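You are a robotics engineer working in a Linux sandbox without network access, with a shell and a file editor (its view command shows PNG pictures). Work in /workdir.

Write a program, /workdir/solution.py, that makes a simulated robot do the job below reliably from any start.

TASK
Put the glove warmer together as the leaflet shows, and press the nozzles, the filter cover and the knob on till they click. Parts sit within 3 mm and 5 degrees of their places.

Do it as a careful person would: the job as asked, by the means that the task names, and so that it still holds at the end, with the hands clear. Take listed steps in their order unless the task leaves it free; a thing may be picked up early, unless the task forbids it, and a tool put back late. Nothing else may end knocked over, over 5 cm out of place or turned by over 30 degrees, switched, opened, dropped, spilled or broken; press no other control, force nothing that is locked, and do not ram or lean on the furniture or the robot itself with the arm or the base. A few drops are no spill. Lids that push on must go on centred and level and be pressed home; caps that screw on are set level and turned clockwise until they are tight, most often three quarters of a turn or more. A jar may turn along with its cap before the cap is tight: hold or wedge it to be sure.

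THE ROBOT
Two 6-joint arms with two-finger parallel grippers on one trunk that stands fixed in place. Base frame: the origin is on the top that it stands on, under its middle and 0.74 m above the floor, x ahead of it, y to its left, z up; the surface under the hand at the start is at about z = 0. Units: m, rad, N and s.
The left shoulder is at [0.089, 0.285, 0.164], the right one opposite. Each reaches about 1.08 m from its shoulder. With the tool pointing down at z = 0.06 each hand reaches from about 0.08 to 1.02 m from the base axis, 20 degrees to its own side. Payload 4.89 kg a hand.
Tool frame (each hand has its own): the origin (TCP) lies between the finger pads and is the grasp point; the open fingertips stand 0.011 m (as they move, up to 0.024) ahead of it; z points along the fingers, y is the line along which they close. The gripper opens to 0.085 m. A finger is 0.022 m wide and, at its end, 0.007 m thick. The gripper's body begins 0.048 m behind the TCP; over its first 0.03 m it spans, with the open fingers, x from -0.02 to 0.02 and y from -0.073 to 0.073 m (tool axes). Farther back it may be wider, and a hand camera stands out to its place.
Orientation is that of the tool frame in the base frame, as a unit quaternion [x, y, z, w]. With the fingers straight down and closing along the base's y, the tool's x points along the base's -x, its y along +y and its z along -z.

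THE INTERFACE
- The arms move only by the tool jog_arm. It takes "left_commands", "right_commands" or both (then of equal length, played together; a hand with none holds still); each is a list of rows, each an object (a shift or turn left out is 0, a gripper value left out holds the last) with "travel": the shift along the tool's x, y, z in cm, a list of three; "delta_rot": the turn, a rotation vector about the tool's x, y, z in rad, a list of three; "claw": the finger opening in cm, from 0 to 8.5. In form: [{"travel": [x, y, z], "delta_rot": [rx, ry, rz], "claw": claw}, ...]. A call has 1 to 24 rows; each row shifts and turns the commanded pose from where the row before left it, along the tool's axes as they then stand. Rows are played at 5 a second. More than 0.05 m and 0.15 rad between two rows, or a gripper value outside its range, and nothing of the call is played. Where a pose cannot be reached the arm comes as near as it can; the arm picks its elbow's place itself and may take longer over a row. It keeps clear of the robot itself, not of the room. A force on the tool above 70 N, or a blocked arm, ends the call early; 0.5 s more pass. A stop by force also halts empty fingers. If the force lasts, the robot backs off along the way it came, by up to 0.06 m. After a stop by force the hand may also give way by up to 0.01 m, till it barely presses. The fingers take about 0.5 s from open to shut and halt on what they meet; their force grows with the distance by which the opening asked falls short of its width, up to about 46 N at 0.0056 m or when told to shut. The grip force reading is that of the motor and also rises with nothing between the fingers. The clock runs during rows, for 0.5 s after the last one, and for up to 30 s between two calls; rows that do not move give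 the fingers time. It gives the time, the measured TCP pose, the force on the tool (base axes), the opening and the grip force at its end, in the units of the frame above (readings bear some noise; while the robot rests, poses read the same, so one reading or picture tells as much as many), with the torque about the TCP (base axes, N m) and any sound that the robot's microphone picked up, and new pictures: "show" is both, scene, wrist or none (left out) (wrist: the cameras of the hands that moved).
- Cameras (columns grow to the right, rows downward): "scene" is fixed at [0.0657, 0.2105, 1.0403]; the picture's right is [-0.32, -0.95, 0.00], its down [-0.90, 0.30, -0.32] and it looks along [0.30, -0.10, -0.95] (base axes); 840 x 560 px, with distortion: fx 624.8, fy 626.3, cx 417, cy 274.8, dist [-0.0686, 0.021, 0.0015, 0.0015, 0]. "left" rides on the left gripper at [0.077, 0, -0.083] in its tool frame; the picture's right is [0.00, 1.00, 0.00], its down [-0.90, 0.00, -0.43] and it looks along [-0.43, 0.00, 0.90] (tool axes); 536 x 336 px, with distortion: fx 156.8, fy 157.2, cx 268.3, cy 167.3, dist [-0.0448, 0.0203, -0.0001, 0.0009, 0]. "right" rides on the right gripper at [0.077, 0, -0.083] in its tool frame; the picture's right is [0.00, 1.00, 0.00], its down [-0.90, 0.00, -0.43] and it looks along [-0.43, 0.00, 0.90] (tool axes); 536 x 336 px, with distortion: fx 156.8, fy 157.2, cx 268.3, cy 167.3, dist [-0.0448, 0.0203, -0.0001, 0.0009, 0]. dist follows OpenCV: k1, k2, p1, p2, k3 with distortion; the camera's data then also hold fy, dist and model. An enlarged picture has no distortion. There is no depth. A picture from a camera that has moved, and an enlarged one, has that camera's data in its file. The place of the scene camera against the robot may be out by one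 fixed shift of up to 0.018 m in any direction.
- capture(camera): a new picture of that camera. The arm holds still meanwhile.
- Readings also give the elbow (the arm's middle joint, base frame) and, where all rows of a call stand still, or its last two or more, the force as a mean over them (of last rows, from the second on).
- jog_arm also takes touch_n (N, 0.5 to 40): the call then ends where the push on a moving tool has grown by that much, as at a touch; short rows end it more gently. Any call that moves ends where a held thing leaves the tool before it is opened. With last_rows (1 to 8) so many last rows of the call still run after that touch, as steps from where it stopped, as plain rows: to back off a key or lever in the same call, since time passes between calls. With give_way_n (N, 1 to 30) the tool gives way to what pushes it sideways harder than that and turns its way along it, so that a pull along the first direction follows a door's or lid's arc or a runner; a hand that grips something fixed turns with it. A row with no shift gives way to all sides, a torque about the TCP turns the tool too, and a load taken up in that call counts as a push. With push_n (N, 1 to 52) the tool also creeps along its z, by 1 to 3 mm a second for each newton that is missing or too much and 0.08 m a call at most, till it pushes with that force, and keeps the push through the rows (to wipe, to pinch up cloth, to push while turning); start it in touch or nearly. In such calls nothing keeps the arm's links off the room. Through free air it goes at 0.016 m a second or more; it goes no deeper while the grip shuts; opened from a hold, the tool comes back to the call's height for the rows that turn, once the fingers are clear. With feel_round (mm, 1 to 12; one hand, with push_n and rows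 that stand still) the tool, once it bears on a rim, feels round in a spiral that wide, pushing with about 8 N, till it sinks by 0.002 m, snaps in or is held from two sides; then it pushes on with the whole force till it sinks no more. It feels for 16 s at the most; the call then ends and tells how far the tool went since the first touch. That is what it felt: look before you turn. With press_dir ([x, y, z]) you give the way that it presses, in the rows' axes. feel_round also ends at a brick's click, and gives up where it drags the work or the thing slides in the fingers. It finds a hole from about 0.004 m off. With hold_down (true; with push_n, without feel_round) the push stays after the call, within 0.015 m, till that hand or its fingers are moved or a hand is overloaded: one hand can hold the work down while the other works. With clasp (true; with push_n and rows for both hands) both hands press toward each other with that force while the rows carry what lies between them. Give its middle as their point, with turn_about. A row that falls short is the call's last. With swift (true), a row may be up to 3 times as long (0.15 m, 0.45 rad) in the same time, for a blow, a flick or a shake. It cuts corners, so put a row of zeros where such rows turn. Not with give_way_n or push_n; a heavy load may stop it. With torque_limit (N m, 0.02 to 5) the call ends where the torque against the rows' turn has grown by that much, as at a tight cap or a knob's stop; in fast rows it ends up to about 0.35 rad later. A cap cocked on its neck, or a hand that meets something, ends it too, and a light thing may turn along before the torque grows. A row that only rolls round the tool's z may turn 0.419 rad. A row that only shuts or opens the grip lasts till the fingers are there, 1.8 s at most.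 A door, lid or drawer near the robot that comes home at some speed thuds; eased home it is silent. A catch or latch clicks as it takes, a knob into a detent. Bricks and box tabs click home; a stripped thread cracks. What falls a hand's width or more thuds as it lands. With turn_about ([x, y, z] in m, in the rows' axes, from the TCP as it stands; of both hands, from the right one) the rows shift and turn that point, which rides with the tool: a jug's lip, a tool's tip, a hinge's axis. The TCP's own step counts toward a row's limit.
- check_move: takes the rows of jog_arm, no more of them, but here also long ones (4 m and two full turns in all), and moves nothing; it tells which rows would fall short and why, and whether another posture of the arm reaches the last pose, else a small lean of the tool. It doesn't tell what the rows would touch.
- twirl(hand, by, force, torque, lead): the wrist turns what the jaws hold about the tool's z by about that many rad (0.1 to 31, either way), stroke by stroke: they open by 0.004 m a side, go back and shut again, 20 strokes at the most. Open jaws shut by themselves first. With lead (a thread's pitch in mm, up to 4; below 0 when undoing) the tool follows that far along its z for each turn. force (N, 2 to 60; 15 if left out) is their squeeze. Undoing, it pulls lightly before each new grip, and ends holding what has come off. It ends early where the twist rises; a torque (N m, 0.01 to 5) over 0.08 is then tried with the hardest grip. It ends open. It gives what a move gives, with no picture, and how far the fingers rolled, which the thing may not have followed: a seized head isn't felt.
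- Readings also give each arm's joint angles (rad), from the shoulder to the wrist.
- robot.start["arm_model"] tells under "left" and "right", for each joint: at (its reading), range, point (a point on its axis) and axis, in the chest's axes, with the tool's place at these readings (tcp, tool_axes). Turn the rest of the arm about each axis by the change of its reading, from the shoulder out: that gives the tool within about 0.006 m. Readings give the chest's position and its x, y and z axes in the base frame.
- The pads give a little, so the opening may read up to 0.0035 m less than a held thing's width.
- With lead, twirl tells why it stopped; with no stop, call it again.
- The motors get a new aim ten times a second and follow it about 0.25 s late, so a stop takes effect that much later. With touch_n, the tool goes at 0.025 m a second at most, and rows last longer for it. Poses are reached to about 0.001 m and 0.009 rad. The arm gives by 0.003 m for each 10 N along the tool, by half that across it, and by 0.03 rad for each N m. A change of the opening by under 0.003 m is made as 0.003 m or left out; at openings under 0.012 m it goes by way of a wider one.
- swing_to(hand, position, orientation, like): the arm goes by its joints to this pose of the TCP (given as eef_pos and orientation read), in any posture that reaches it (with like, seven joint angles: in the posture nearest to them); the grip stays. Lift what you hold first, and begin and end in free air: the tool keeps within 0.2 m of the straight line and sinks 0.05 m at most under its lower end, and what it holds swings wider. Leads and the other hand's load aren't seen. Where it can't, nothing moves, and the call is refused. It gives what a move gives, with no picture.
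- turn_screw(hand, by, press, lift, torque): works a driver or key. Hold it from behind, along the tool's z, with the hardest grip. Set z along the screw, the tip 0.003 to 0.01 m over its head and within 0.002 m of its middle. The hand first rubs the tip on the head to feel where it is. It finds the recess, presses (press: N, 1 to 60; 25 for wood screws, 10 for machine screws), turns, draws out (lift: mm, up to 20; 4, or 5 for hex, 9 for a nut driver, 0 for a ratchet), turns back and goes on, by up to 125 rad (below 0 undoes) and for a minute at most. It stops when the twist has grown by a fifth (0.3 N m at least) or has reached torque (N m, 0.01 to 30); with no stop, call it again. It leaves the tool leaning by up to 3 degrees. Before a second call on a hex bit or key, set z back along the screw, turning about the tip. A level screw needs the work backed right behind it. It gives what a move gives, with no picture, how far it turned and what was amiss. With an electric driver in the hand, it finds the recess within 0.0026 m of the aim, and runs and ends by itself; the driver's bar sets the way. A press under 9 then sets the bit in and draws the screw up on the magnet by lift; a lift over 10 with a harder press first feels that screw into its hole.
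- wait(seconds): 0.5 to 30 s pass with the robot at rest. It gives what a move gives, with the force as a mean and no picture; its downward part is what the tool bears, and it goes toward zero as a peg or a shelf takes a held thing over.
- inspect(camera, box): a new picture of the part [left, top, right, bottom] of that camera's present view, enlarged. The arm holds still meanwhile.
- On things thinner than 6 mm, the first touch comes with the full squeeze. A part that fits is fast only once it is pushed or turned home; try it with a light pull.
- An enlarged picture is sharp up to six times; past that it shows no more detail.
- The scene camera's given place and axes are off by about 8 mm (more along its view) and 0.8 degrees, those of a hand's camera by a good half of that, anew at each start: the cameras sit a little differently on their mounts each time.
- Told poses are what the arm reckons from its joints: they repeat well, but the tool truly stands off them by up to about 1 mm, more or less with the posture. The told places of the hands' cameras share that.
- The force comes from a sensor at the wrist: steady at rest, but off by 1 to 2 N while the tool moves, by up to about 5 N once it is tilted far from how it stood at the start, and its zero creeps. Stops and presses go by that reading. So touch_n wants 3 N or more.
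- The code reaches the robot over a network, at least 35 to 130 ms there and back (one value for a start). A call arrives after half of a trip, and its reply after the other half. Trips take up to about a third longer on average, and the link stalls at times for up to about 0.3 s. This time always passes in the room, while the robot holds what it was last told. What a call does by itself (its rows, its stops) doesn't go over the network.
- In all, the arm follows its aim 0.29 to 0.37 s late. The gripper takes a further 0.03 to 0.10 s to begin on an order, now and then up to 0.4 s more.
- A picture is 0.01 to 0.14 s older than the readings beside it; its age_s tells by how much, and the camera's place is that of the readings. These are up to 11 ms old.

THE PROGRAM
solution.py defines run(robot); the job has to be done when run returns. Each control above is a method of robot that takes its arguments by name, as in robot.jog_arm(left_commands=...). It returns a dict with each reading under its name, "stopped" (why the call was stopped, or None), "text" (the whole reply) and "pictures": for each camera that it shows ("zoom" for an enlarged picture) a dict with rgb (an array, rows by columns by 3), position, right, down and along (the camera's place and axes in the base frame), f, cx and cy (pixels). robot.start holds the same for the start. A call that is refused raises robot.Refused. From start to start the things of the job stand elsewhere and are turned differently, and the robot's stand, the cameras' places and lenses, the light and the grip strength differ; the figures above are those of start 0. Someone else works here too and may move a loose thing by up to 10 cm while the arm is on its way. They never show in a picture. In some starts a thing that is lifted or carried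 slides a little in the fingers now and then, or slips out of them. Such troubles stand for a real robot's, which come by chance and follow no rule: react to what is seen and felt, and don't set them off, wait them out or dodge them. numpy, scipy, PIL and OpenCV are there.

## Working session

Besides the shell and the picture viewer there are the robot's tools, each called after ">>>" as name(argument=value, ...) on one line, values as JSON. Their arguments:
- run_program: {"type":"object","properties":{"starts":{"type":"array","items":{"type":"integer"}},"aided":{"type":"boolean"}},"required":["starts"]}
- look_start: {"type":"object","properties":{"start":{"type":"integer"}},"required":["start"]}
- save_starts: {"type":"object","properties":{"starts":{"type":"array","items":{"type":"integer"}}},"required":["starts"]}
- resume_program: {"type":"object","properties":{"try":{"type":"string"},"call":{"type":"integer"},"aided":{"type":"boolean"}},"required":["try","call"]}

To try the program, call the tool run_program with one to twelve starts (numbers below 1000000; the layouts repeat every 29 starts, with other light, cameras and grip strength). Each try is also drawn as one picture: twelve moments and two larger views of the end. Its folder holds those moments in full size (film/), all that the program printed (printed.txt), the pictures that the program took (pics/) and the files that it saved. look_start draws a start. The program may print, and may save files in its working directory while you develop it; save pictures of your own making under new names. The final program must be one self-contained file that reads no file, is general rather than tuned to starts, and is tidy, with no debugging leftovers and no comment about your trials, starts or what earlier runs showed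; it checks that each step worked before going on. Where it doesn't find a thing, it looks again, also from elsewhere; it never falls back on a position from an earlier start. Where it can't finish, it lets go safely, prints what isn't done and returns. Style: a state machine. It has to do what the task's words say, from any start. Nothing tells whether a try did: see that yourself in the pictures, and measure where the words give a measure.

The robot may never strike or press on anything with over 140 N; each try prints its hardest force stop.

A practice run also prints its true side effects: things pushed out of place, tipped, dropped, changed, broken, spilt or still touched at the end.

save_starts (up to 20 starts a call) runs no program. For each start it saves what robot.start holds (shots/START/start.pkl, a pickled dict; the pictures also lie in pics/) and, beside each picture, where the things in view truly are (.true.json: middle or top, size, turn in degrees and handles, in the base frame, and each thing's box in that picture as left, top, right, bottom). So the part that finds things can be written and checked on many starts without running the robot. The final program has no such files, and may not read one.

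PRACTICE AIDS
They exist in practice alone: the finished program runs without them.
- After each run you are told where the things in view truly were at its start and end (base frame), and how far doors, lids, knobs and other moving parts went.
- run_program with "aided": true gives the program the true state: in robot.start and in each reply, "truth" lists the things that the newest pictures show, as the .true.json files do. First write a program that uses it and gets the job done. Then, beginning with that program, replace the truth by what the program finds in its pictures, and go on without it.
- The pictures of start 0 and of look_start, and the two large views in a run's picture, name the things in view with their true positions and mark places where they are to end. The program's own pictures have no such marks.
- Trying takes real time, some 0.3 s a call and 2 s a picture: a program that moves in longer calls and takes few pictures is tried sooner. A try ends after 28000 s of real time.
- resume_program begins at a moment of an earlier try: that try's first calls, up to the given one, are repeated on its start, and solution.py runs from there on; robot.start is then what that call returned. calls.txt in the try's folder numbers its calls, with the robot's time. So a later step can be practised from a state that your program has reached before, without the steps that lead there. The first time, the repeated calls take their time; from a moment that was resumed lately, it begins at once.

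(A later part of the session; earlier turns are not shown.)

View /workdir/w/a.png

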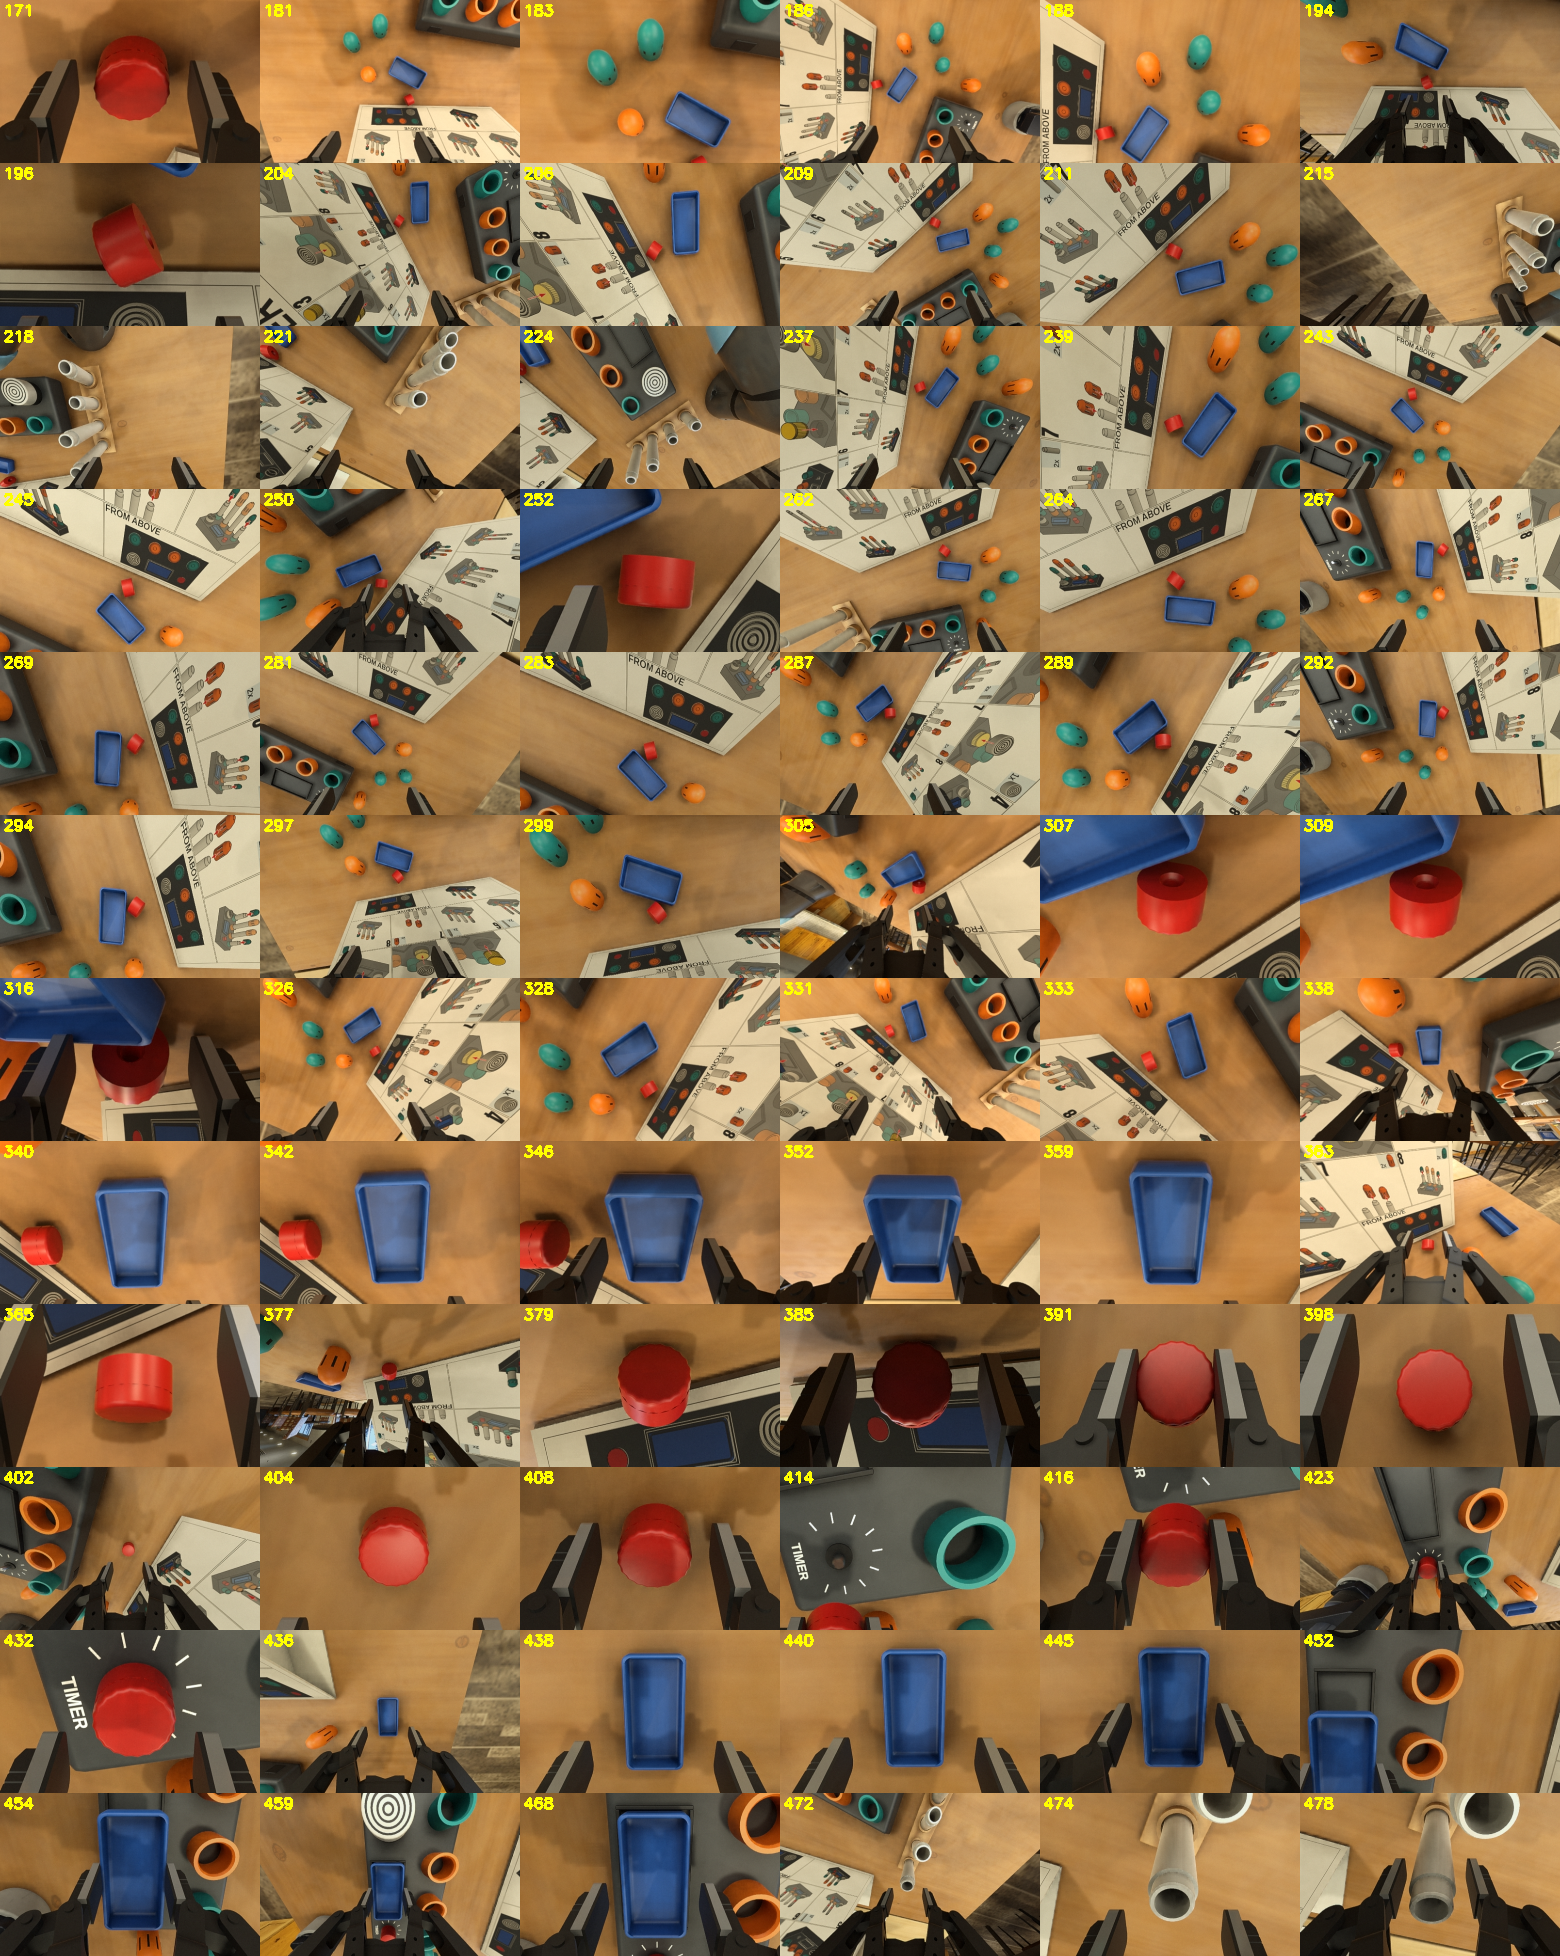

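>>> run_program(starts=[112,113,114,115,116,117,118,119,120,121,122,123])

```text
start 112: the program ran to its end; ended at 697 s after 471 calls; force stops 0; side effects: none; picture: runs/034_start112/film.png
truly, at the start (base frame, m): warmer base middle [0.245, 0.146, 0.04], turned -99.0 degrees; short tube middle [0.232, 0.361, 0.056], turned -82.0 degrees; long tube middle [0.428, 0.389, 0.083], turned -82.0 degrees; long tube middle [0.363, 0.38, 0.083], turned -82.0 degrees; short tube middle [0.297, 0.371, 0.056], turned -82.0 degrees; air filter middle [0.197, 0.513, 0.014], turned -92.0 degrees; drip tray middle [0.454, 0.038, 0.01], turned -66.0 degrees; nozzle middle [0.218, -0.092, 0.03], turned -73.0 degrees; nozzle middle [0.402, -0.119, 0.03], turned -99.0 degrees; nozzle middle [0.413, -0.054, 0.024], turned -93.0 degrees; filter cover middle [0.378, 0.491, 0.01], turned -74.0 degrees; timer knob middle [0.294, -0.227, 0.01], turned -75.0 degrees; leaflet middle [0.619, 0.117, 0.133], turned -89.0 degrees; tube holder middle [0.33, 0.375, 0.011], turned -82.0 degrees
truly, at the end (base frame, m): warmer base middle [0.245, 0.146, 0.04], turned -99.0 degrees; short tube middle [0.303, 0.249, 0.105], turned -61.0 degrees; long tube middle [0.279, 0.103, 0.132], turned -132.0 degrees; long tube middle [0.291, 0.176, 0.132], turned -130.0 degrees; short tube middle [0.268, 0.03, 0.105], turned -156.0 degrees; drip tray middle [0.207, 0.143, 0.065], turned -99.0 degrees; nozzle middle [0.268, 0.029, 0.164], turned -153.0 degrees; nozzle middle [0.29, 0.176, 0.225], turned -42.0 degrees; nozzle middle [0.279, 0.103, 0.226], turned -77.0 degrees; nozzle middle [0.303, 0.249, 0.165], turned -63.0 degrees; filter cover middle [0.225,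 0.25, 0.079], turned -134.0 degrees; timer knob middle [0.192, 0.045, 0.067], turned -25.0 degrees
The glove warmer is put together.

start 113: the program ran to its end; ended at 680 s after 463 calls; force stops 0; side effects: none; picture: runs/034_start113/film.png
truly, at the start (base frame, m): warmer base middle [0.275, 0.158, 0.04], turned -83.0 degrees; short tube middle [0.221, 0.392, 0.056], turned -93.0 degrees; long tube middle [0.419, 0.384, 0.083], turned -93.0 degrees; long tube middle [0.353, 0.387, 0.083], turned -93.0 degrees; short tube middle [0.287, 0.389, 0.056], turned -93.0 degrees; air filter middle [0.253, 0.518, 0.014], turned -110.0 degrees; drip tray middle [0.425, -0.075, 0.01], turned -61.0 degrees; nozzle middle [0.25, -0.082, 0.03], turned -114.0 degrees; nozzle middle [0.325, -0.164, 0.03], turned -63.0 degrees; nozzle middle [0.342, -0.099, 0.024], turned -81.0 degrees; filter cover middle [0.379, 0.506, 0.01], turned -84.0 degrees; timer knob middle [0.412, -0.18, 0.01], turned -58.0 degrees; leaflet middle [0.597, 0.228, 0.133], turned -92.0 degrees; leaflet middle [0.851, 0.15, 0.133], turned 90.0 degrees; clamp bar middle [1.015, 0.45, 0.012], turned 90.0 degrees; tube holder middle [0.32, 0.388, 0.011], turned -93.0 degrees
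truly, at the end (base frame, m): warmer base middle [0.275, 0.158, 0.04], turned -83.0 degrees; short tube middle [0.303, 0.272, 0.105], turned -45.0 degrees; long tube middle [0.32, 0.125, 0.132], turned -134.0 degrees; long tube middle [0.312, 0.199, 0.132], turned -138.0 degrees; short tube middle [0.328, 0.052, 0.105], turned -156.0 degrees; drip tray middle [0.239, 0.145, 0.065], turned -83.0 degrees; nozzle middle [0.328, 0.052, 0.164], turned -36.0 degrees; nozzle middle [0.312, 0.199, 0.226], turned -78.0 degrees; nozzle middle [0.32, 0.125, 0.225], turned -36.0 degrees; nozzle middle [0.303, 0.272, 0.165], turned -34.0 degrees; filter cover middle [0.228, 0.253, 0.079], turned -137.0 degrees; timer knob middle [0.251, 0.046, 0.067], turned -21.0 degrees; leaflet middle [0.597, 0.228, 0.133], turned -92.0 degrees
The glove warmer is put together.

start 114: the program ran to its end; ended at 794 s after 526 calls; force stops 0; side effects: none; picture: runs/034_start114/film.png
truly, at the start (base frame, m): warmer base middle [0.271, 0.144, 0.04], turned -92.0 degrees; short tube middle [0.168, 0.356, 0.056], turned -79.0 degrees; long tube middle [0.363, 0.395, 0.083], turned -79.0 degrees; long tube middle [0.298, 0.382, 0.083], turned -79.0 degrees; short tube middle [0.233, 0.369, 0.056], turned -79.0 degrees; air filter middle [0.186, 0.482, 0.014], turned -74.0 degrees; drip tray middle [0.407, -0.049, 0.01], turned -78.0 degrees; nozzle middle [0.133, -0.035, 0.024], turned -69.0 degrees; nozzle middle [0.237, -0.071, 0.03], turned -51.0 degrees; nozzle middle [0.329, -0.151, 0.03], turned -77.0 degrees; nozzle middle [0.402, 0.045, 0.024], turned -101.0 degrees; filter cover middle [0.38, 0.494, 0.01], turned -104.0 degrees; timer knob middle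 [0.447, -0.197, 0.01], turned -113.0 degrees; leaflet middle [0.602, 0.03, 0.133], turned -96.0 degrees; leaflet middle [0.851, 0.15, 0.133], turned 90.0 degrees; tube holder middle [0.266, 0.375, 0.011], turned -79.0 degrees
truly, at the end (base frame, m): warmer base middle [0.271, 0.144, 0.04], turned -92.0 degrees; short tube middle [0.308, 0.032, 0.105], turned -110.0 degrees; long tube middle [0.311, 0.105, 0.132], turned -130.0 degrees; long tube middle [0.313, 0.18, 0.132], turned -131.0 degrees; short tube middle [0.316, 0.254, 0.105], turned -53.0 degrees; drip tray middle [0.234, 0.138, 0.065], turned -92.0 degrees; nozzle middle [0.316, 0.254, 0.164], turned 58.0 degrees; nozzle middle [0.313, 0.18, 0.225], turned -13.0 degrees; nozzle middle [0.311, 0.105, 0.225], turned -34.0 degrees; nozzle middle [0.308, 0.032, 0.164], turned -113.0 degrees; filter cover middle [0.239, 0.246, 0.079], turned -146.0 degrees; timer knob middle [0.231, 0.038, 0.067], turned -68.0 degrees
approach: the orange nozzle has been moved
The glove warmer is put together.

start 115: the program ran to its end; ended at 1421 s after 909 calls; force stops 0; side effects: none; picture: runs/034_start115/film.png
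truly, at the start (base frame, m): warmer base middle [0.285, 0.156, 0.04], turned -93.0 degrees; short tube middle [0.178, 0.371, 0.056], turned -84.0 degrees; long tube middle [0.375, 0.393, 0.083], turned -84.0 degrees; long tube middle [0.309, 0.385, 0.083], turned -84.0 degrees; short tube middle [0.244, 0.378, 0.056], turned -84.0 degrees; air filter middle [0.256, 0.512, 0.014], turned -76.0 degrees; drip tray middle [0.405, -0.086, 0.01], turned -81.0 degrees; nozzle middle [0.166, -0.048, 0.024], turned -60.0 degrees; nozzle middle [0.246, -0.058, 0.03], turned -100.0 degrees; nozzle middle [0.321, -0.131, 0.03], turned -100.0 degrees; nozzle middle [0.332, -0.058, 0.024], turned -81.0 degrees; filter cover middle [0.463, 0.47, 0.01], turned -98.0 degrees; timer knob middle [0.405, -0.174, 0.01], turned -99.0 degrees; leaflet middle [0.581, 0.137, 0.133], turned -84.0 degrees; leaflet middle [0.851, 0.15, 0.133], turned 90.0 degrees
truly, at the end (base frame, m): warmer base middle [0.285, 0.156, 0.04], turned -93.0 degrees; short tube middle [0.332, 0.265, 0.105], turned 68.0 degrees; long tube middle [0.324, 0.117, 0.132], turned -137.0 degrees; long tube middle [0.328, 0.192, 0.132], turned 1.0 degrees; short tube middle [0.321, 0.043, 0.105], turned -162.0 degrees; drip tray middle [0.248, 0.151, 0.065], turned -93.0 degrees; nozzle middle [0.332, 0.265, 0.165], turned 1.0 degrees; nozzle middle [0.328, 0.192, 0.226], turned -43.0 degrees; nozzle middle [0.324, 0.117, 0.225], turned -82.0 degrees; nozzle middle [0.321, 0.043, 0.164], turned -63.0 degrees; filter cover middle [0.254, 0.258, 0.079], turned -131.0 degrees; timer knob middle [0.244, 0.05, 0.067], turned -61.0 degrees
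carry: stopped in row 5 (left hand): the held thing left the tool; the commanded pose is now the measured one
grasp: something is in the fingers' way to the long tube
carry: there is no room to put the long tube down
carry: there is no room to put the long tube down
carry: there is no room to put the long tube down
carry: there is no room to put the long tube down
grasp: the long tube didn't come along
insert: the long tube doesn't go in
approach: the short tube isn't where it was
approach: the short tube isn't where it was
insert: the short tube doesn't go in
insert: the short tube doesn't go in
insert: the short tube doesn't go in
approach: the short tube isn't where it was
grasp: something is in the fingers' way to the short tube
grasp: something is in the fingers' way to the short tube
approach: the short tube isn't where it was
grasp: the short tube didn't come along
grasp: the short tube didn't come along
The glove warmer is put together.

start 116: the program ran to its end; ended at 719 s after 489 calls; force stops 0; side effects: none; picture: runs/034_start116/film.png
truly, at the start (base frame, m): warmer base middle [0.329, 0.164, 0.04], turned -93.0 degrees; short tube middle [0.241, 0.386, 0.056], turned -88.0 degrees; long tube middle [0.439, 0.394, 0.083], turned -88.0 degrees; long tube middle [0.373, 0.391, 0.083], turned -88.0 degrees; short tube middle [0.307, 0.388, 0.056], turned -88.0 degrees; air filter middle [0.187, 0.486, 0.014], turned -85.0 degrees; drip tray middle [0.393, -0.062, 0.01], turned -87.0 degrees; nozzle middle [0.265, -0.175, 0.024], turned -75.0 degrees; nozzle middle [0.139, 0.015, 0.03], turned -97.0 degrees; nozzle middle [0.22, -0.084, 0.03], turned -106.0 degrees; nozzle middle [0.318, -0.071, 0.024], turned -110.0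 degrees; filter cover middle [0.34, 0.491, 0.01], turned -85.0 degrees; timer knob middle [0.455, -0.206, 0.01], turned -117.0 degrees; leaflet middle [0.574, 0.064, 0.133], turned -96.0 degrees; tube holder middle [0.34, 0.39, 0.011], turned -88.0 degrees; leaflet middle [0.851, 0.15, 0.133], turned 90.0 degrees
truly, at the end (base frame, m): warmer base middle [0.329, 0.164, 0.04], turned -93.0 degrees; short tube middle [0.376, 0.272, 0.105], turned -59.0 degrees; long tube middle [0.369, 0.125, 0.132], turned -130.0 degrees; long tube middle [0.373, 0.199, 0.132], turned -130.0 degrees; short tube middle [0.365, 0.051, 0.105], turned -150.0 degrees; drip tray middle [0.292, 0.158, 0.065], turned -93.0 degrees; nozzle middle [0.364, 0.051, 0.165], turned -38.0 degrees; nozzle middle [0.372, 0.199, 0.225], turned -108.0 degrees; nozzle middle [0.369, 0.126, 0.225], turned -78.0 degrees; nozzle middle [0.376, 0.272, 0.164], turned -92.0 degrees; filter cover middle [0.299, 0.266, 0.079], turned -68.0 degrees; timer knob middle [0.288, 0.058, 0.067], turned -79.0 degrees
The glove warmer is put together.

start 117: the program ran to its end; ended at 696 s after 472 calls; force stops 0; side effects: none; picture: runs/034_start117/film.png
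truly, at the start (base frame, m): warmer base middle [0.256, 0.141, 0.04], turned -82.0 degrees; short tube middle [0.224, 0.37, 0.056], turned -85.0 degrees; long tube middle [0.421, 0.388, 0.083], turned -85.0 degrees; long tube middle [0.355, 0.382, 0.083], turned -85.0 degrees; short tube middle [0.29, 0.376, 0.056], turned -85.0 degrees; drip tray middle [0.393, -0.094, 0.01], turned -93.0 degrees; nozzle middle [0.138, -0.147, 0.024], turned -94.0 degrees; nozzle middle [0.216, -0.074, 0.03], turned -90.0 degrees; nozzle middle [0.321, -0.165, 0.03], turned -75.0 degrees; nozzle middle [0.309, -0.064, 0.024], turned -93.0 degrees; filter cover middle [0.384, 0.51, 0.01], turned -106.0 degrees; timer knob middle [0.404, -0.223, 0.01], turned -90.0 degrees; leaflet middle [0.57, 0.043, 0.133], turned -84.0 degrees; tube holder middle [0.323, 0.379, 0.011], turned -85.0 degrees; leaflet middle [0.851, 0.15, 0.133], turned 90.0 degrees
truly, at the end (base frame, m): warmer base middle [0.256, 0.141, 0.04], turned -82.0 degrees; short tube middle [0.281, 0.256, 0.105], turned -39.0 degrees; long tube middle [0.301, 0.11, 0.132], turned -138.0 degrees; long tube middle [0.291, 0.183, 0.132], turned -127.0 degrees; short tube middle [0.312, 0.036, 0.105], turned -148.0 degrees; drip tray middle [0.221, 0.127, 0.065], turned -82.0 degrees; nozzle middle [0.312, 0.036, 0.164], turned -125.0 degrees; nozzle middle [0.291, 0.183, 0.226], turned -52.0 degrees; nozzle middle [0.301, 0.11, 0.225], turned -47.0 degrees; nozzle middle [0.281, 0.256, 0.164], turned -25.0 degrees; filter cover middle [0.206, 0.235, 0.079], turned -168.0 degrees; timer knob middle [0.235, 0.029, 0.067], turned -42.0 degrees
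approach: the orange nozzle has been moved
The glove warmer is put together.

start 118: the program ran to its end; ended at 683 s after 490 calls; force stops 0; side effects: none; picture: runs/034_start118/film.png
truly, at the start (base frame, m): warmer base middle [0.241, 0.165, 0.04], turned -82.0 degrees; short tube middle [0.217, 0.392, 0.056], turned -91.0 degrees; long tube middle [0.415, 0.388, 0.083], turned -91.0 degrees; long tube middle [0.349, 0.389, 0.083], turned -91.0 degrees; short tube middle [0.283, 0.39, 0.056], turned -91.0 degrees; air filter middle [0.202, 0.467, 0.014], turned -89.0 degrees; drip tray middle [0.412, -0.046, 0.01], turned -88.0 degrees; nozzle middle [0.229, -0.07, 0.024], turned -91.0 degrees; nozzle middle [0.14, -0.067, 0.03], turned -57.0 degrees; nozzle middle [0.316, -0.188, 0.03], turned -88.0 degrees; nozzle middle [0.301, -0.067, 0.024], turned -119.0 degrees; filter cover middle [0.444, 0.499, 0.01], turned -89.0 degrees; timer knob middle [0.422, -0.175, 0.01], turned -111.0 degrees; leaflet middle [0.583, 0.198, 0.133], turned -87.0 degrees; tube holder middle [0.316, 0.39, 0.011], turned -91.0 degrees; leaflet middle [0.851, 0.15, 0.133], turned 90.0 degrees
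truly, at the end (base frame, m): warmer base middle [0.241, 0.165, 0.04], turned -82.0 degrees; short tube middle [0.267, 0.28, 0.105], turned -21.0 degrees; long tube middle [0.287, 0.134, 0.132], turned -143.0 degrees; long tube middle [0.277, 0.207, 0.132], turned -138.0 degrees; short tube middle [0.296, 0.06, 0.105], turned -152.0 degrees; drip tray middle [0.205, 0.153, 0.065], turned -82.0 degrees; nozzle middle [0.296, 0.06, 0.164], turned -73.0 degrees; nozzle middle [0.287, 0.134, 0.225], turned -61.0 degrees; nozzle middle [0.277, 0.207, 0.226], turned -50.0 degrees; nozzle middle [0.267, 0.28, 0.164], turned -64.0 degrees; filter cover middle [0.193, 0.259, 0.079], turned -131.0 degrees; timer knob middle [0.22, 0.053, 0.067], turned -67.0 degrees; leaflet middle [0.583, 0.198, 0.133], turned -87.0 degrees
The glove warmer is put together.

start 119: the program ran to its end; ended at 704 s after 465 calls; force stops 0; side effects: none; picture: runs/034_start119/film.png
truly, at the start (base frame, m): warmer base middle [0.239, 0.141, 0.04], turned -104.0 degrees; short tube middle [0.219, 0.365, 0.056], turned -87.0 degrees; long tube middle [0.417, 0.375, 0.083], turned -87.0 degrees; long tube middle [0.351, 0.372, 0.083], turned -87.0 degrees; short tube middle [0.285, 0.369, 0.056], turned -87.0 degrees; air filter middle [0.215, 0.467, 0.014], turned -70.0 degrees; drip tray middle [0.416, 0.001, 0.01], turned -81.0 degrees; nozzle middle [0.362, -0.131, 0.024], turned -96.0 degrees; nozzle middle [0.241, -0.088, 0.03], turned -79.0 degrees; nozzle middle [0.424, -0.124, 0.03], turned -73.0 degrees; nozzle middle [0.299, -0.109, 0.024], turned -95.0 degrees; filter cover middle [0.336, 0.509, 0.01], turned -95.0 degrees; timer knob middle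 [0.461, -0.194, 0.01], turned -129.0 degrees; leaflet middle [0.594, 0.167, 0.133], turned -91.0 degrees; leaflet middle [0.851, 0.15, 0.133], turned 90.0 degrees; tube holder middle [0.318, 0.37, 0.011], turned -87.0 degrees
truly, at the end (base frame, m): warmer base middle [0.239, 0.141, 0.04], turned -104.0 degrees; short tube middle [0.306, 0.239, 0.105], turned -51.0 degrees; long tube middle [0.27, 0.095, 0.132], turned -142.0 degrees; long tube middle [0.289, 0.168, 0.132], turned -129.0 degrees; short tube middle [0.253, 0.024, 0.105], turned -151.0 degrees; drip tray middle [0.202, 0.142, 0.065], turned -104.0 degrees; nozzle middle [0.253, 0.024, 0.164], turned -99.0 degrees; nozzle middle [0.288, 0.168, 0.226], turned -53.0 degrees; nozzle middle [0.27, 0.095, 0.225], turned -38.0 degrees; nozzle middle [0.306, 0.239, 0.165], turned -48.0 degrees; filter cover middle [0.228, 0.247, 0.079], turned -149.0 degrees; timer knob middle [0.179, 0.045, 0.067], turned -88.0 degrees; leaflet middle [0.594, 0.167, 0.133], turned -91.0 degrees
The glove warmer is put together.

start 120: the program ran to its end; ended at 700 s after 460 calls; force stops 0; side effects: none; picture: runs/034_start120/film.png
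truly, at the start (base frame, m): warmer base middle [0.261, 0.149, 0.04], turned -79.0 degrees; short tube middle [0.215, 0.386, 0.056], turned -94.0 degrees; long tube middle [0.413, 0.371, 0.083], turned -94.0 degrees; long tube middle [0.347, 0.376, 0.083], turned -94.0 degrees; short tube middle [0.281, 0.381, 0.056], turned -94.0 degrees; air filter middle [0.232, 0.515, 0.014], turned -91.0 degrees; drip tray middle [0.419, -0.068, 0.01], turned -92.0 degrees; nozzle middle [0.111, -0.095, 0.024], turned -122.0 degrees; nozzle middle [0.191, -0.056, 0.03], turned -62.0 degrees; nozzle middle [0.312, -0.141, 0.03], turned -90.0 degrees; nozzle middle [0.291, -0.072, 0.024], turned -77.0 degrees; filter cover middle [0.37, 0.519, 0.01], turned -68.0 degrees; timer knob middle [0.484, -0.132, 0.01], turned -111.0 degrees; leaflet middle [0.569, 0.142, 0.133], turned -89.0 degrees; tube holder middle [0.314, 0.379, 0.011], turned -94.0 degrees
truly, at the end (base frame, m): warmer base middle [0.262, 0.149, 0.04], turned -79.0 degrees; short tube middle [0.282, 0.266, 0.105], turned -24.0 degrees; long tube middle [0.309, 0.12, 0.132], turned -134.0 degrees; long tube middle [0.295, 0.193, 0.132], turned -135.0 degrees; short tube middle [0.323, 0.047, 0.105], turned -152.0 degrees; air filter middle [0.208, 0.24, 0.069], turned 159.0 degrees; drip tray middle [0.227, 0.135, 0.065], turned -79.0 degrees; nozzle middle [0.323, 0.047, 0.164], turned -91.0 degrees; nozzle middle [0.309, 0.12, 0.225], turned -62.0 degrees; nozzle middle [0.295, 0.193, 0.225], turned -60.0 degrees; nozzle middle [0.282, 0.265, 0.164], turned -17.0 degrees; filter cover middle [0.208, 0.241, 0.079], turned -137.0 degrees; timer knob middle [0.246, 0.036, 0.067], turned -60.0 degrees
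The glove warmer is put together.

start 121: the program ran to its end; ended at 762 s after 510 calls; force stops 0; side effects: none; picture: runs/034_start121/film.png
truly, at the start (base frame, m): warmer base middle [0.276, 0.152, 0.04], turned -88.0 degrees; short tube middle [0.176, 0.38, 0.056], turned -87.0 degrees; long tube middle [0.374, 0.389, 0.083], turned -87.0 degrees; long tube middle [0.308, 0.386, 0.083], turned -87.0 degrees; short tube middle [0.242, 0.383, 0.056], turned -87.0 degrees; air filter middle [0.204, 0.513, 0.014], turned -69.0 degrees; drip tray middle [0.433, 0.029, 0.01], turned -102.0 degrees; nozzle middle [0.253, -0.147, 0.024], turned -121.0 degrees; nozzle middle [0.124, 0.029, 0.03], turned -70.0 degrees; nozzle middle [0.205, -0.075, 0.03], turned -92.0 degrees; nozzle middle [0.316, -0.081, 0.024], turned -68.0 degrees; filter cover middle [0.343, 0.489, 0.01], turned -109.0 degrees; timer knob middle [0.327, -0.198, 0.01], turned -120.0 degrees; leaflet middle [0.598, 0.178, 0.133], turned -89.0 degrees; leaflet middle [0.851, 0.15, 0.133], turned 90.0 degrees
truly, at the end (base frame, m): warmer base middle [0.276, 0.152, 0.04], turned -88.0 degrees; short tube middle [0.313, 0.265, 0.105], turned -35.0 degrees; long tube middle [0.318, 0.116, 0.132], turned -146.0 degrees; long tube middle [0.316, 0.191, 0.132], turned -134.0 degrees; short tube middle [0.322, 0.042, 0.105], turned -145.0 degrees; drip tray middle [0.24, 0.142, 0.065], turned -88.0 degrees; nozzle middle [0.313, 0.265, 0.164], turned -68.0 degrees; nozzle middle [0.318, 0.116, 0.225], turned -36.0 degrees; nozzle middle [0.316, 0.191, 0.225], turned -50.0 degrees; nozzle middle [0.321, 0.042, 0.164], turned -55.0 degrees; filter cover middle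 [0.236, 0.25, 0.079], turned 174.0 degrees; timer knob middle [0.244, 0.043, 0.067], turned -77.0 degrees; leaflet middle [0.598, 0.178, 0.133], turned -89.0 degrees
insert: the drip tray doesn't go in
The glove warmer is put together.

start 122: the program ran to its end; ended at 689 s after 469 calls; force stops 0; side effects: none; picture: runs/034_start122/film.png
truly, at the start (base frame, m): warmer base middle [0.272, 0.158, 0.04], turned -79.0 degrees; short tube middle [0.201, 0.38, 0.056], turned -87.0 degrees; long tube middle [0.398, 0.39, 0.083], turned -87.0 degrees; long tube middle [0.333, 0.387, 0.083], turned -87.0 degrees; short tube middle [0.267, 0.384, 0.056], turned -87.0 degrees; air filter middle [0.181, 0.503, 0.014], turned -57.0 degrees; drip tray middle [0.422, -0.048, 0.01], turned -89.0 degrees; nozzle middle [0.125, -0.149, 0.024], turned -95.0 degrees; nozzle middle [0.342, -0.166, 0.03], turned -64.0 degrees; nozzle middle [0.321, -0.093, 0.024], turned -74.0 degrees; filter cover middle [0.404, 0.506, 0.01], turned -96.0 degrees; timer knob middle [0.323, -0.257, 0.01], turned -82.0 degrees; leaflet middle [0.607, 0.111, 0.133], turned -87.0 degrees; leaflet middle [0.851, 0.15, 0.133], turned 90.0 degrees; tube holder middle [0.3, 0.385, 0.011], turned -87.0 degrees
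truly, at the end (base frame, m): warmer base middle [0.272, 0.158, 0.04], turned -79.0 degrees; short tube middle [0.292, 0.275, 0.105], turned -38.0 degrees; long tube middle [0.321, 0.13, 0.132], turned -136.0 degrees; long tube middle [0.307, 0.202, 0.132], turned -126.0 degrees; short tube middle [0.335, 0.057, 0.105], turned -126.0 degrees; drip tray middle [0.239, 0.143, 0.065], turned -79.0 degrees; nozzle middle [0.335, 0.057, 0.164], turned -115.0 degrees; nozzle middle [0.306, 0.202, 0.226], turned -44.0 degrees; nozzle middle [0.321, 0.13, 0.225], turned -43.0 degrees; nozzle middle [0.292, 0.275, 0.164], turned -23.0 degrees; filter cover middle [0.218, 0.249, 0.079], turned -154.0 degrees; timer knob middle [0.258, 0.045, 0.067], turned -71.0 degrees
The glove warmer is put together.

start 123: the program ran to its end; ended at 705 s after 507 calls; force stops 0; side effects: none; picture: runs/034_start123/film.png
truly, at the start (base frame, m): warmer base middle [0.325, 0.162, 0.04], turned -91.0 degrees; short tube middle [0.21, 0.37, 0.056], turned -84.0 degrees; long tube middle [0.407, 0.39, 0.083], turned -84.0 degrees; long tube middle [0.342, 0.383, 0.083], turned -84.0 degrees; short tube middle [0.276, 0.376, 0.056], turned -84.0 degrees; air filter middle [0.244, 0.501, 0.014], turned -70.0 degrees; drip tray middle [0.409, -0.088, 0.01], turned -90.0 degrees; nozzle middle [0.22, -0.169, 0.024], turned -127.0 degrees; nozzle middle [0.233, -0.091, 0.03], turned -108.0 degrees; nozzle middle [0.326, -0.193, 0.03], turned -90.0 degrees; nozzle middle [0.305, -0.045, 0.024], turned -74.0 degrees; filter cover middle [0.352, 0.475, 0.01], turned -88.0 degrees; timer knob middle [0.392, -0.237, 0.01], turned -58.0 degrees; leaflet middle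 [0.59, 0.168, 0.133], turned -97.0 degrees; leaflet middle [0.851, 0.15, 0.133], turned 90.0 degrees; tube holder middle [0.309, 0.38, 0.011], turned -84.0 degrees
truly, at the end (base frame, m): warmer base middle [0.325, 0.162, 0.04], turned -91.0 degrees; short tube middle [0.368, 0.273, 0.105], turned -15.0 degrees; long tube middle [0.366, 0.124, 0.132], turned -129.0 degrees; long tube middle [0.367, 0.199, 0.132], turned -125.0 degrees; short tube middle [0.366, 0.05, 0.105], turned -146.0 degrees; drip tray middle [0.289, 0.154, 0.065], turned -91.0 degrees; nozzle middle [0.366, 0.05, 0.164], turned -118.0 degrees; nozzle middle [0.366, 0.124, 0.226], turned -98.0 degrees; nozzle middle [0.367, 0.199, 0.225], turned -51.0 degrees; nozzle middle [0.368, 0.273, 0.164], turned -74.0 degrees; filter cover middle [0.29, 0.262, 0.079], turned -33.0 degrees; timer knob middle [0.289, 0.054, 0.067], turned 18.0 degrees; leaflet middle [0.59, 0.168, 0.133], turned -97.0 degrees
grasp: the long tube didn't come along
The glove warmer is put together.
```

```bash
cd /workdir && cmp main.py solution.py && wc solution.py && cat runs/034_start115/printed.txt | head -100; echo ------; cat runs/034_start123/printed.txt | head -60
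```

```text
  1986  11851 100630 solution.py
carry: stopped in row 5 (left hand): the held thing left the tool; the commanded pose is now the measured one
grasp: something is in the fingers' way to the long tube
carry: there is no room to put the long tube down
carry: there is no room to put the long tube down
carry: there is no room to put the long tube down
carry: there is no room to put the long tube down
grasp: the long tube didn't come along
insert: the long tube doesn't go in
approach: the short tube isn't where it was
approach: the short tube isn't where it was
insert: the short tube doesn't go in
insert: the short tube doesn't go in
insert: the short tube doesn't go in
approach: the short tube isn't where it was
grasp: something is in the fingers' way to the short tube
grasp: something is in the fingers' way to the short tube
approach: the short tube isn't where it was
grasp: the short tube didn't come along
grasp: the short tube didn't come along
The glove warmer is put together.
------
grasp: the long tube didn't come along
The glove warmer is put together.
```

View /workdir/runs/034_start115/film.png

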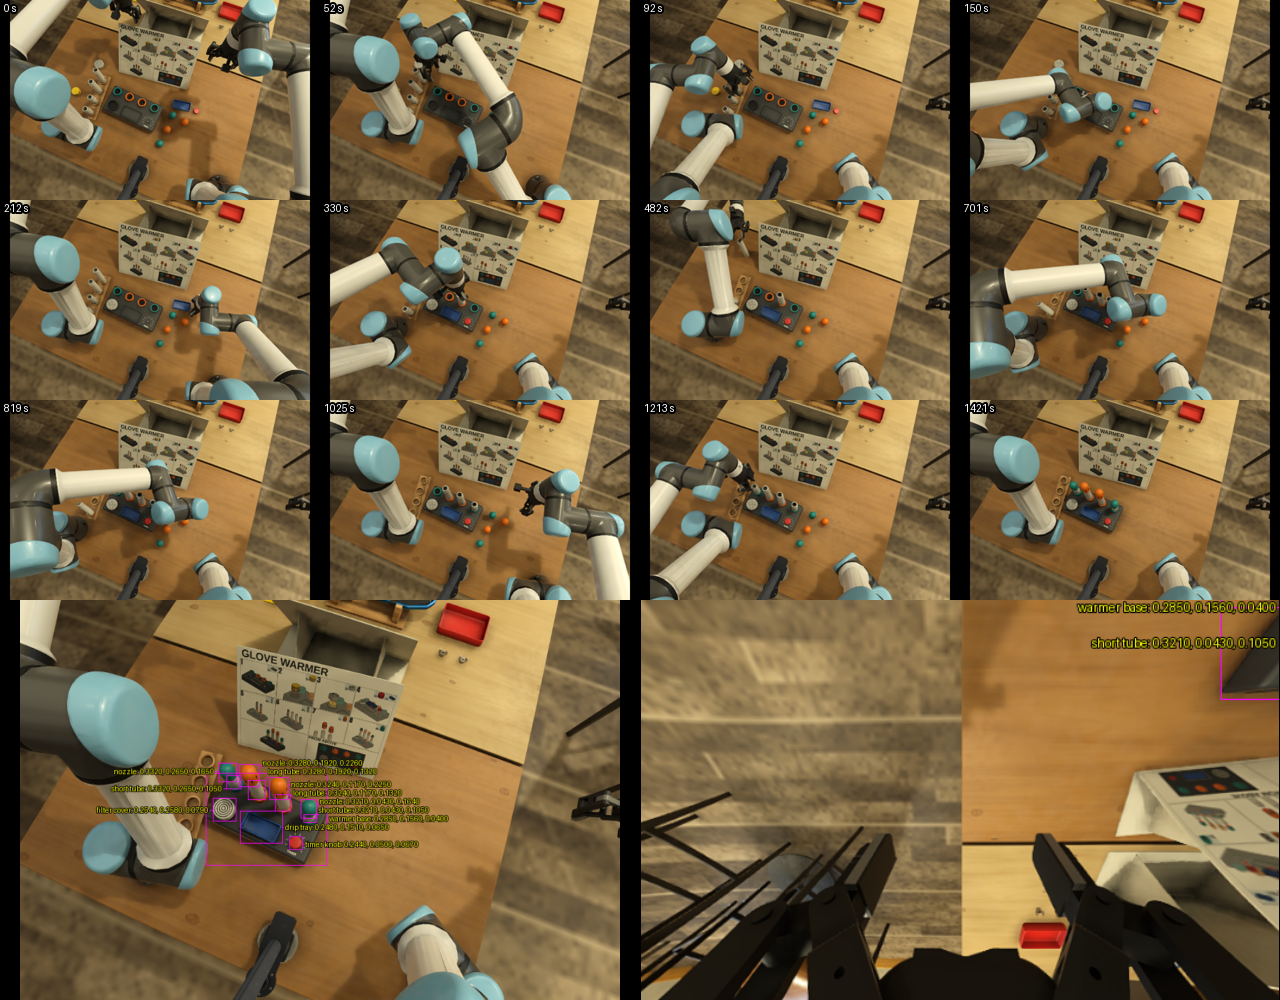

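```bash
cd /workdir && ls runs/034_start115/ runs/034_start115/film; ls runs/034_start115/pics | grep -c png; cat w/c12.py; wc -l runs/034_start115/calls.txt; grep -n -i "stop\|thud\|click" runs/034_start115/calls.txt | head -60
```

```text
runs/034_start115/:
calls.txt
film
film.png
pics
printed.txt
solution.py

runs/034_start115/film:
00_0s.png
01_52s.png
02_92s.png
03_150s.png
04_212s.png
05_330s.png
06_482s.png
07_701s.png
08_819s.png
09_1025s.png
10_1213s.png
11_1421s.png
195
import sys,glob,cv2,numpy as np,os
run,a,b=sys.argv[1],int(sys.argv[2]),int(sys.argv[3]); ims=[]
for f in sorted(glob.glob(f'/workdir/runs/{run}/pics/*_zoom.png')):
    k=int(os.path.basename(f)[:3])
    if a<=k<=b:
        im=cv2.resize(cv2.imread(f),(260,163)); cv2.putText(im,str(k),(3,15),0,.5,(0,255,255),2); ims.append(im)
while len(ims)%6: ims.append(0*ims[0])
cv2.imwrite('/workdir/w/a.png',np.vstack([np.hstack(ims[k:k+6]) for k in range(0,len(ims),6)])); print(len(ims))
909 runs/034_start115/calls.txt
```

```bash
cd /workdir && ls runs/034_start115/pics | grep png | tr '\n' ' '; head -30 runs/034_start115/calls.txt | cut -c1-200
```

```text
000_left.png 000_right.png 000_scene.png 007_zoom.png 011_zoom.png 014_zoom.png 018_zoom.png 022_zoom.png 025_zoom.png 029_zoom.png 035_zoom.png 040_zoom.png 047_zoom.png 050_zoom.png 054_zoom.png 058_zoom.png 063_zoom.png 068_zoom.png 072_zoom.png 079_zoom.png 082_zoom.png 086_zoom.png 094_zoom.png 096_zoom.png 104_zoom.png 114_zoom.png 119_zoom.png 121_zoom.png 126_zoom.png 133_zoom.png 135_zoom.png 147_zoom.png 154_zoom.png 156_zoom.png 161_zoom.png 167_zoom.png 169_zoom.png 176_zoom.png 188_zoom.png 195_zoom.png 197_zoom.png 199_zoom.png 204_zoom.png 210_zoom.png 212_zoom.png 218_zoom.png 226_zoom.png 231_zoom.png 233_zoom.png 237_zoom.png 244_zoom.png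 246_zoom.png 251_zoom.png 260_zoom.png 264_zoom.png 266_zoom.png 270_zoom.png 280_zoom.png 282_zoom.png 285_zoom.png 287_zoom.png 293_zoom.png 295_zoom.png 297_zoom.png 305_zoom.png 307_zoom.png 309_zoom.png 312_zoom.png 314_zoom.png 321_zoom.png 327_zoom.png 339_zoom.png 343_zoom.png 347_zoom.png 354_zoom.png 358_zoom.png 360_zoom.png 364_zoom.png 372_zoom.png 375_zoom.png 378_zoom.png 380_zoom.png 384_zoom.png 386_zoom.png 388_zoom.png 392_zoom.png 399_zoom.png 401_zoom.png 411_zoom.png 413_zoom.png 418_zoom.png 427_zoom.png 431_zoom.png 433_zoom.png 439_zoom.png 441_zoom.png 445_zoom.png 448_zoom.png 452_zoom.png 454_zoom.png 463_zoom.png 465_zoom.png 469_zoom.png 471_zoom.png 474_zoom.png 478_zoom.png 482_zoom.png 485_zoom.png 489_zoom.png 491_zoom.png 495_zoom.png 502_zoom.png 504_zoom.png 514_zoom.png 516_zoom.png 554_zoom.png 556_zoom.png 592_zoom.png 594_zoom.png 624_zoom.png 632_zoom.png 638_zoom.png 640_zoom.png 646_zoom.png 648_zoom.png 651_zoom.png 653_zoom.png 657_zoom.png 659_zoom.png 668_zoom.png 670_zoom.png 679_zoom.png 681_zoom.png 687_zoom.png 689_zoom.png 692_zoom.png 694_zoom.png 697_zoom.png 700_zoom.png 703_zoom.png 706_zoom.png 710_zoom.png 713_zoom.png 717_zoom.png 721_zoom.png 726_zoom.png 730_zoom.png 735_zoom.png 737_zoom.png 741_zoom.png 751_zoom.png 753_zoom.png 756_zoom.png 758_zoom.png 762_zoom.png 764_zoom.png 768_zoom.png 778_zoom.png 780_zoom.png 783_zoom.png 785_zoom.png 789_zoom.png 791_zoom.png 795_zoom.png 801_zoom.png 803_zoom.png 807_zoom.png 809_zoom.png 814_zoom.png 823_zoom.png 827_zoom.png 829_zoom.png 833_zoom.png 839_zoom.png 841_zoom.png 856_zoom.png 862_zoom.png 864_zoom.png 869_zoom.png 875_zoom.png 877_zoom.png 894_zoom.png 900_zoom.png 902_zoom.png 907_zoom.png 914_zoom.png 916_zoom.png 930_zoom.png 936_zoom.png 938_zoom.png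 942_zoom.png 948_zoom.png 950_zoom.png 965_zoom.png 970_zoom.png 1 1.9 s jog_arm
2 3.4 s jog_arm
3 5.1 s jog_arm
4 7.5 s jog_arm
5 8.5 s wait
6 8.5 s inspect
7 10.7 s jog_arm
8 11.8 s wait
9 11.8 s inspect
10 13.7 s jog_arm
11 14.8 s wait
12 14.8 s inspect
13 18.2 s jog_arm
14 19.2 s wait
15 19.3 s inspect
16 26.1 s jog_arm
17 27.1 s wait
18 27.1 s inspect
19 28.8 s jog_arm
20 29.8 s wait
21 29.9 s inspect
22 34.0 s jog_arm
23 35.0 s wait
24 35.0 s inspect
25 40.8 s jog_arm
26 45.3 s jog_arm
27 46.3 s wait
28 46.4 s inspect
29 52.4 s jog_arm
30 54.7 s jog_arm
```

```bash
cd /workdir && python3 w/c12.py 034_start115 260 470
```

```text
54
```

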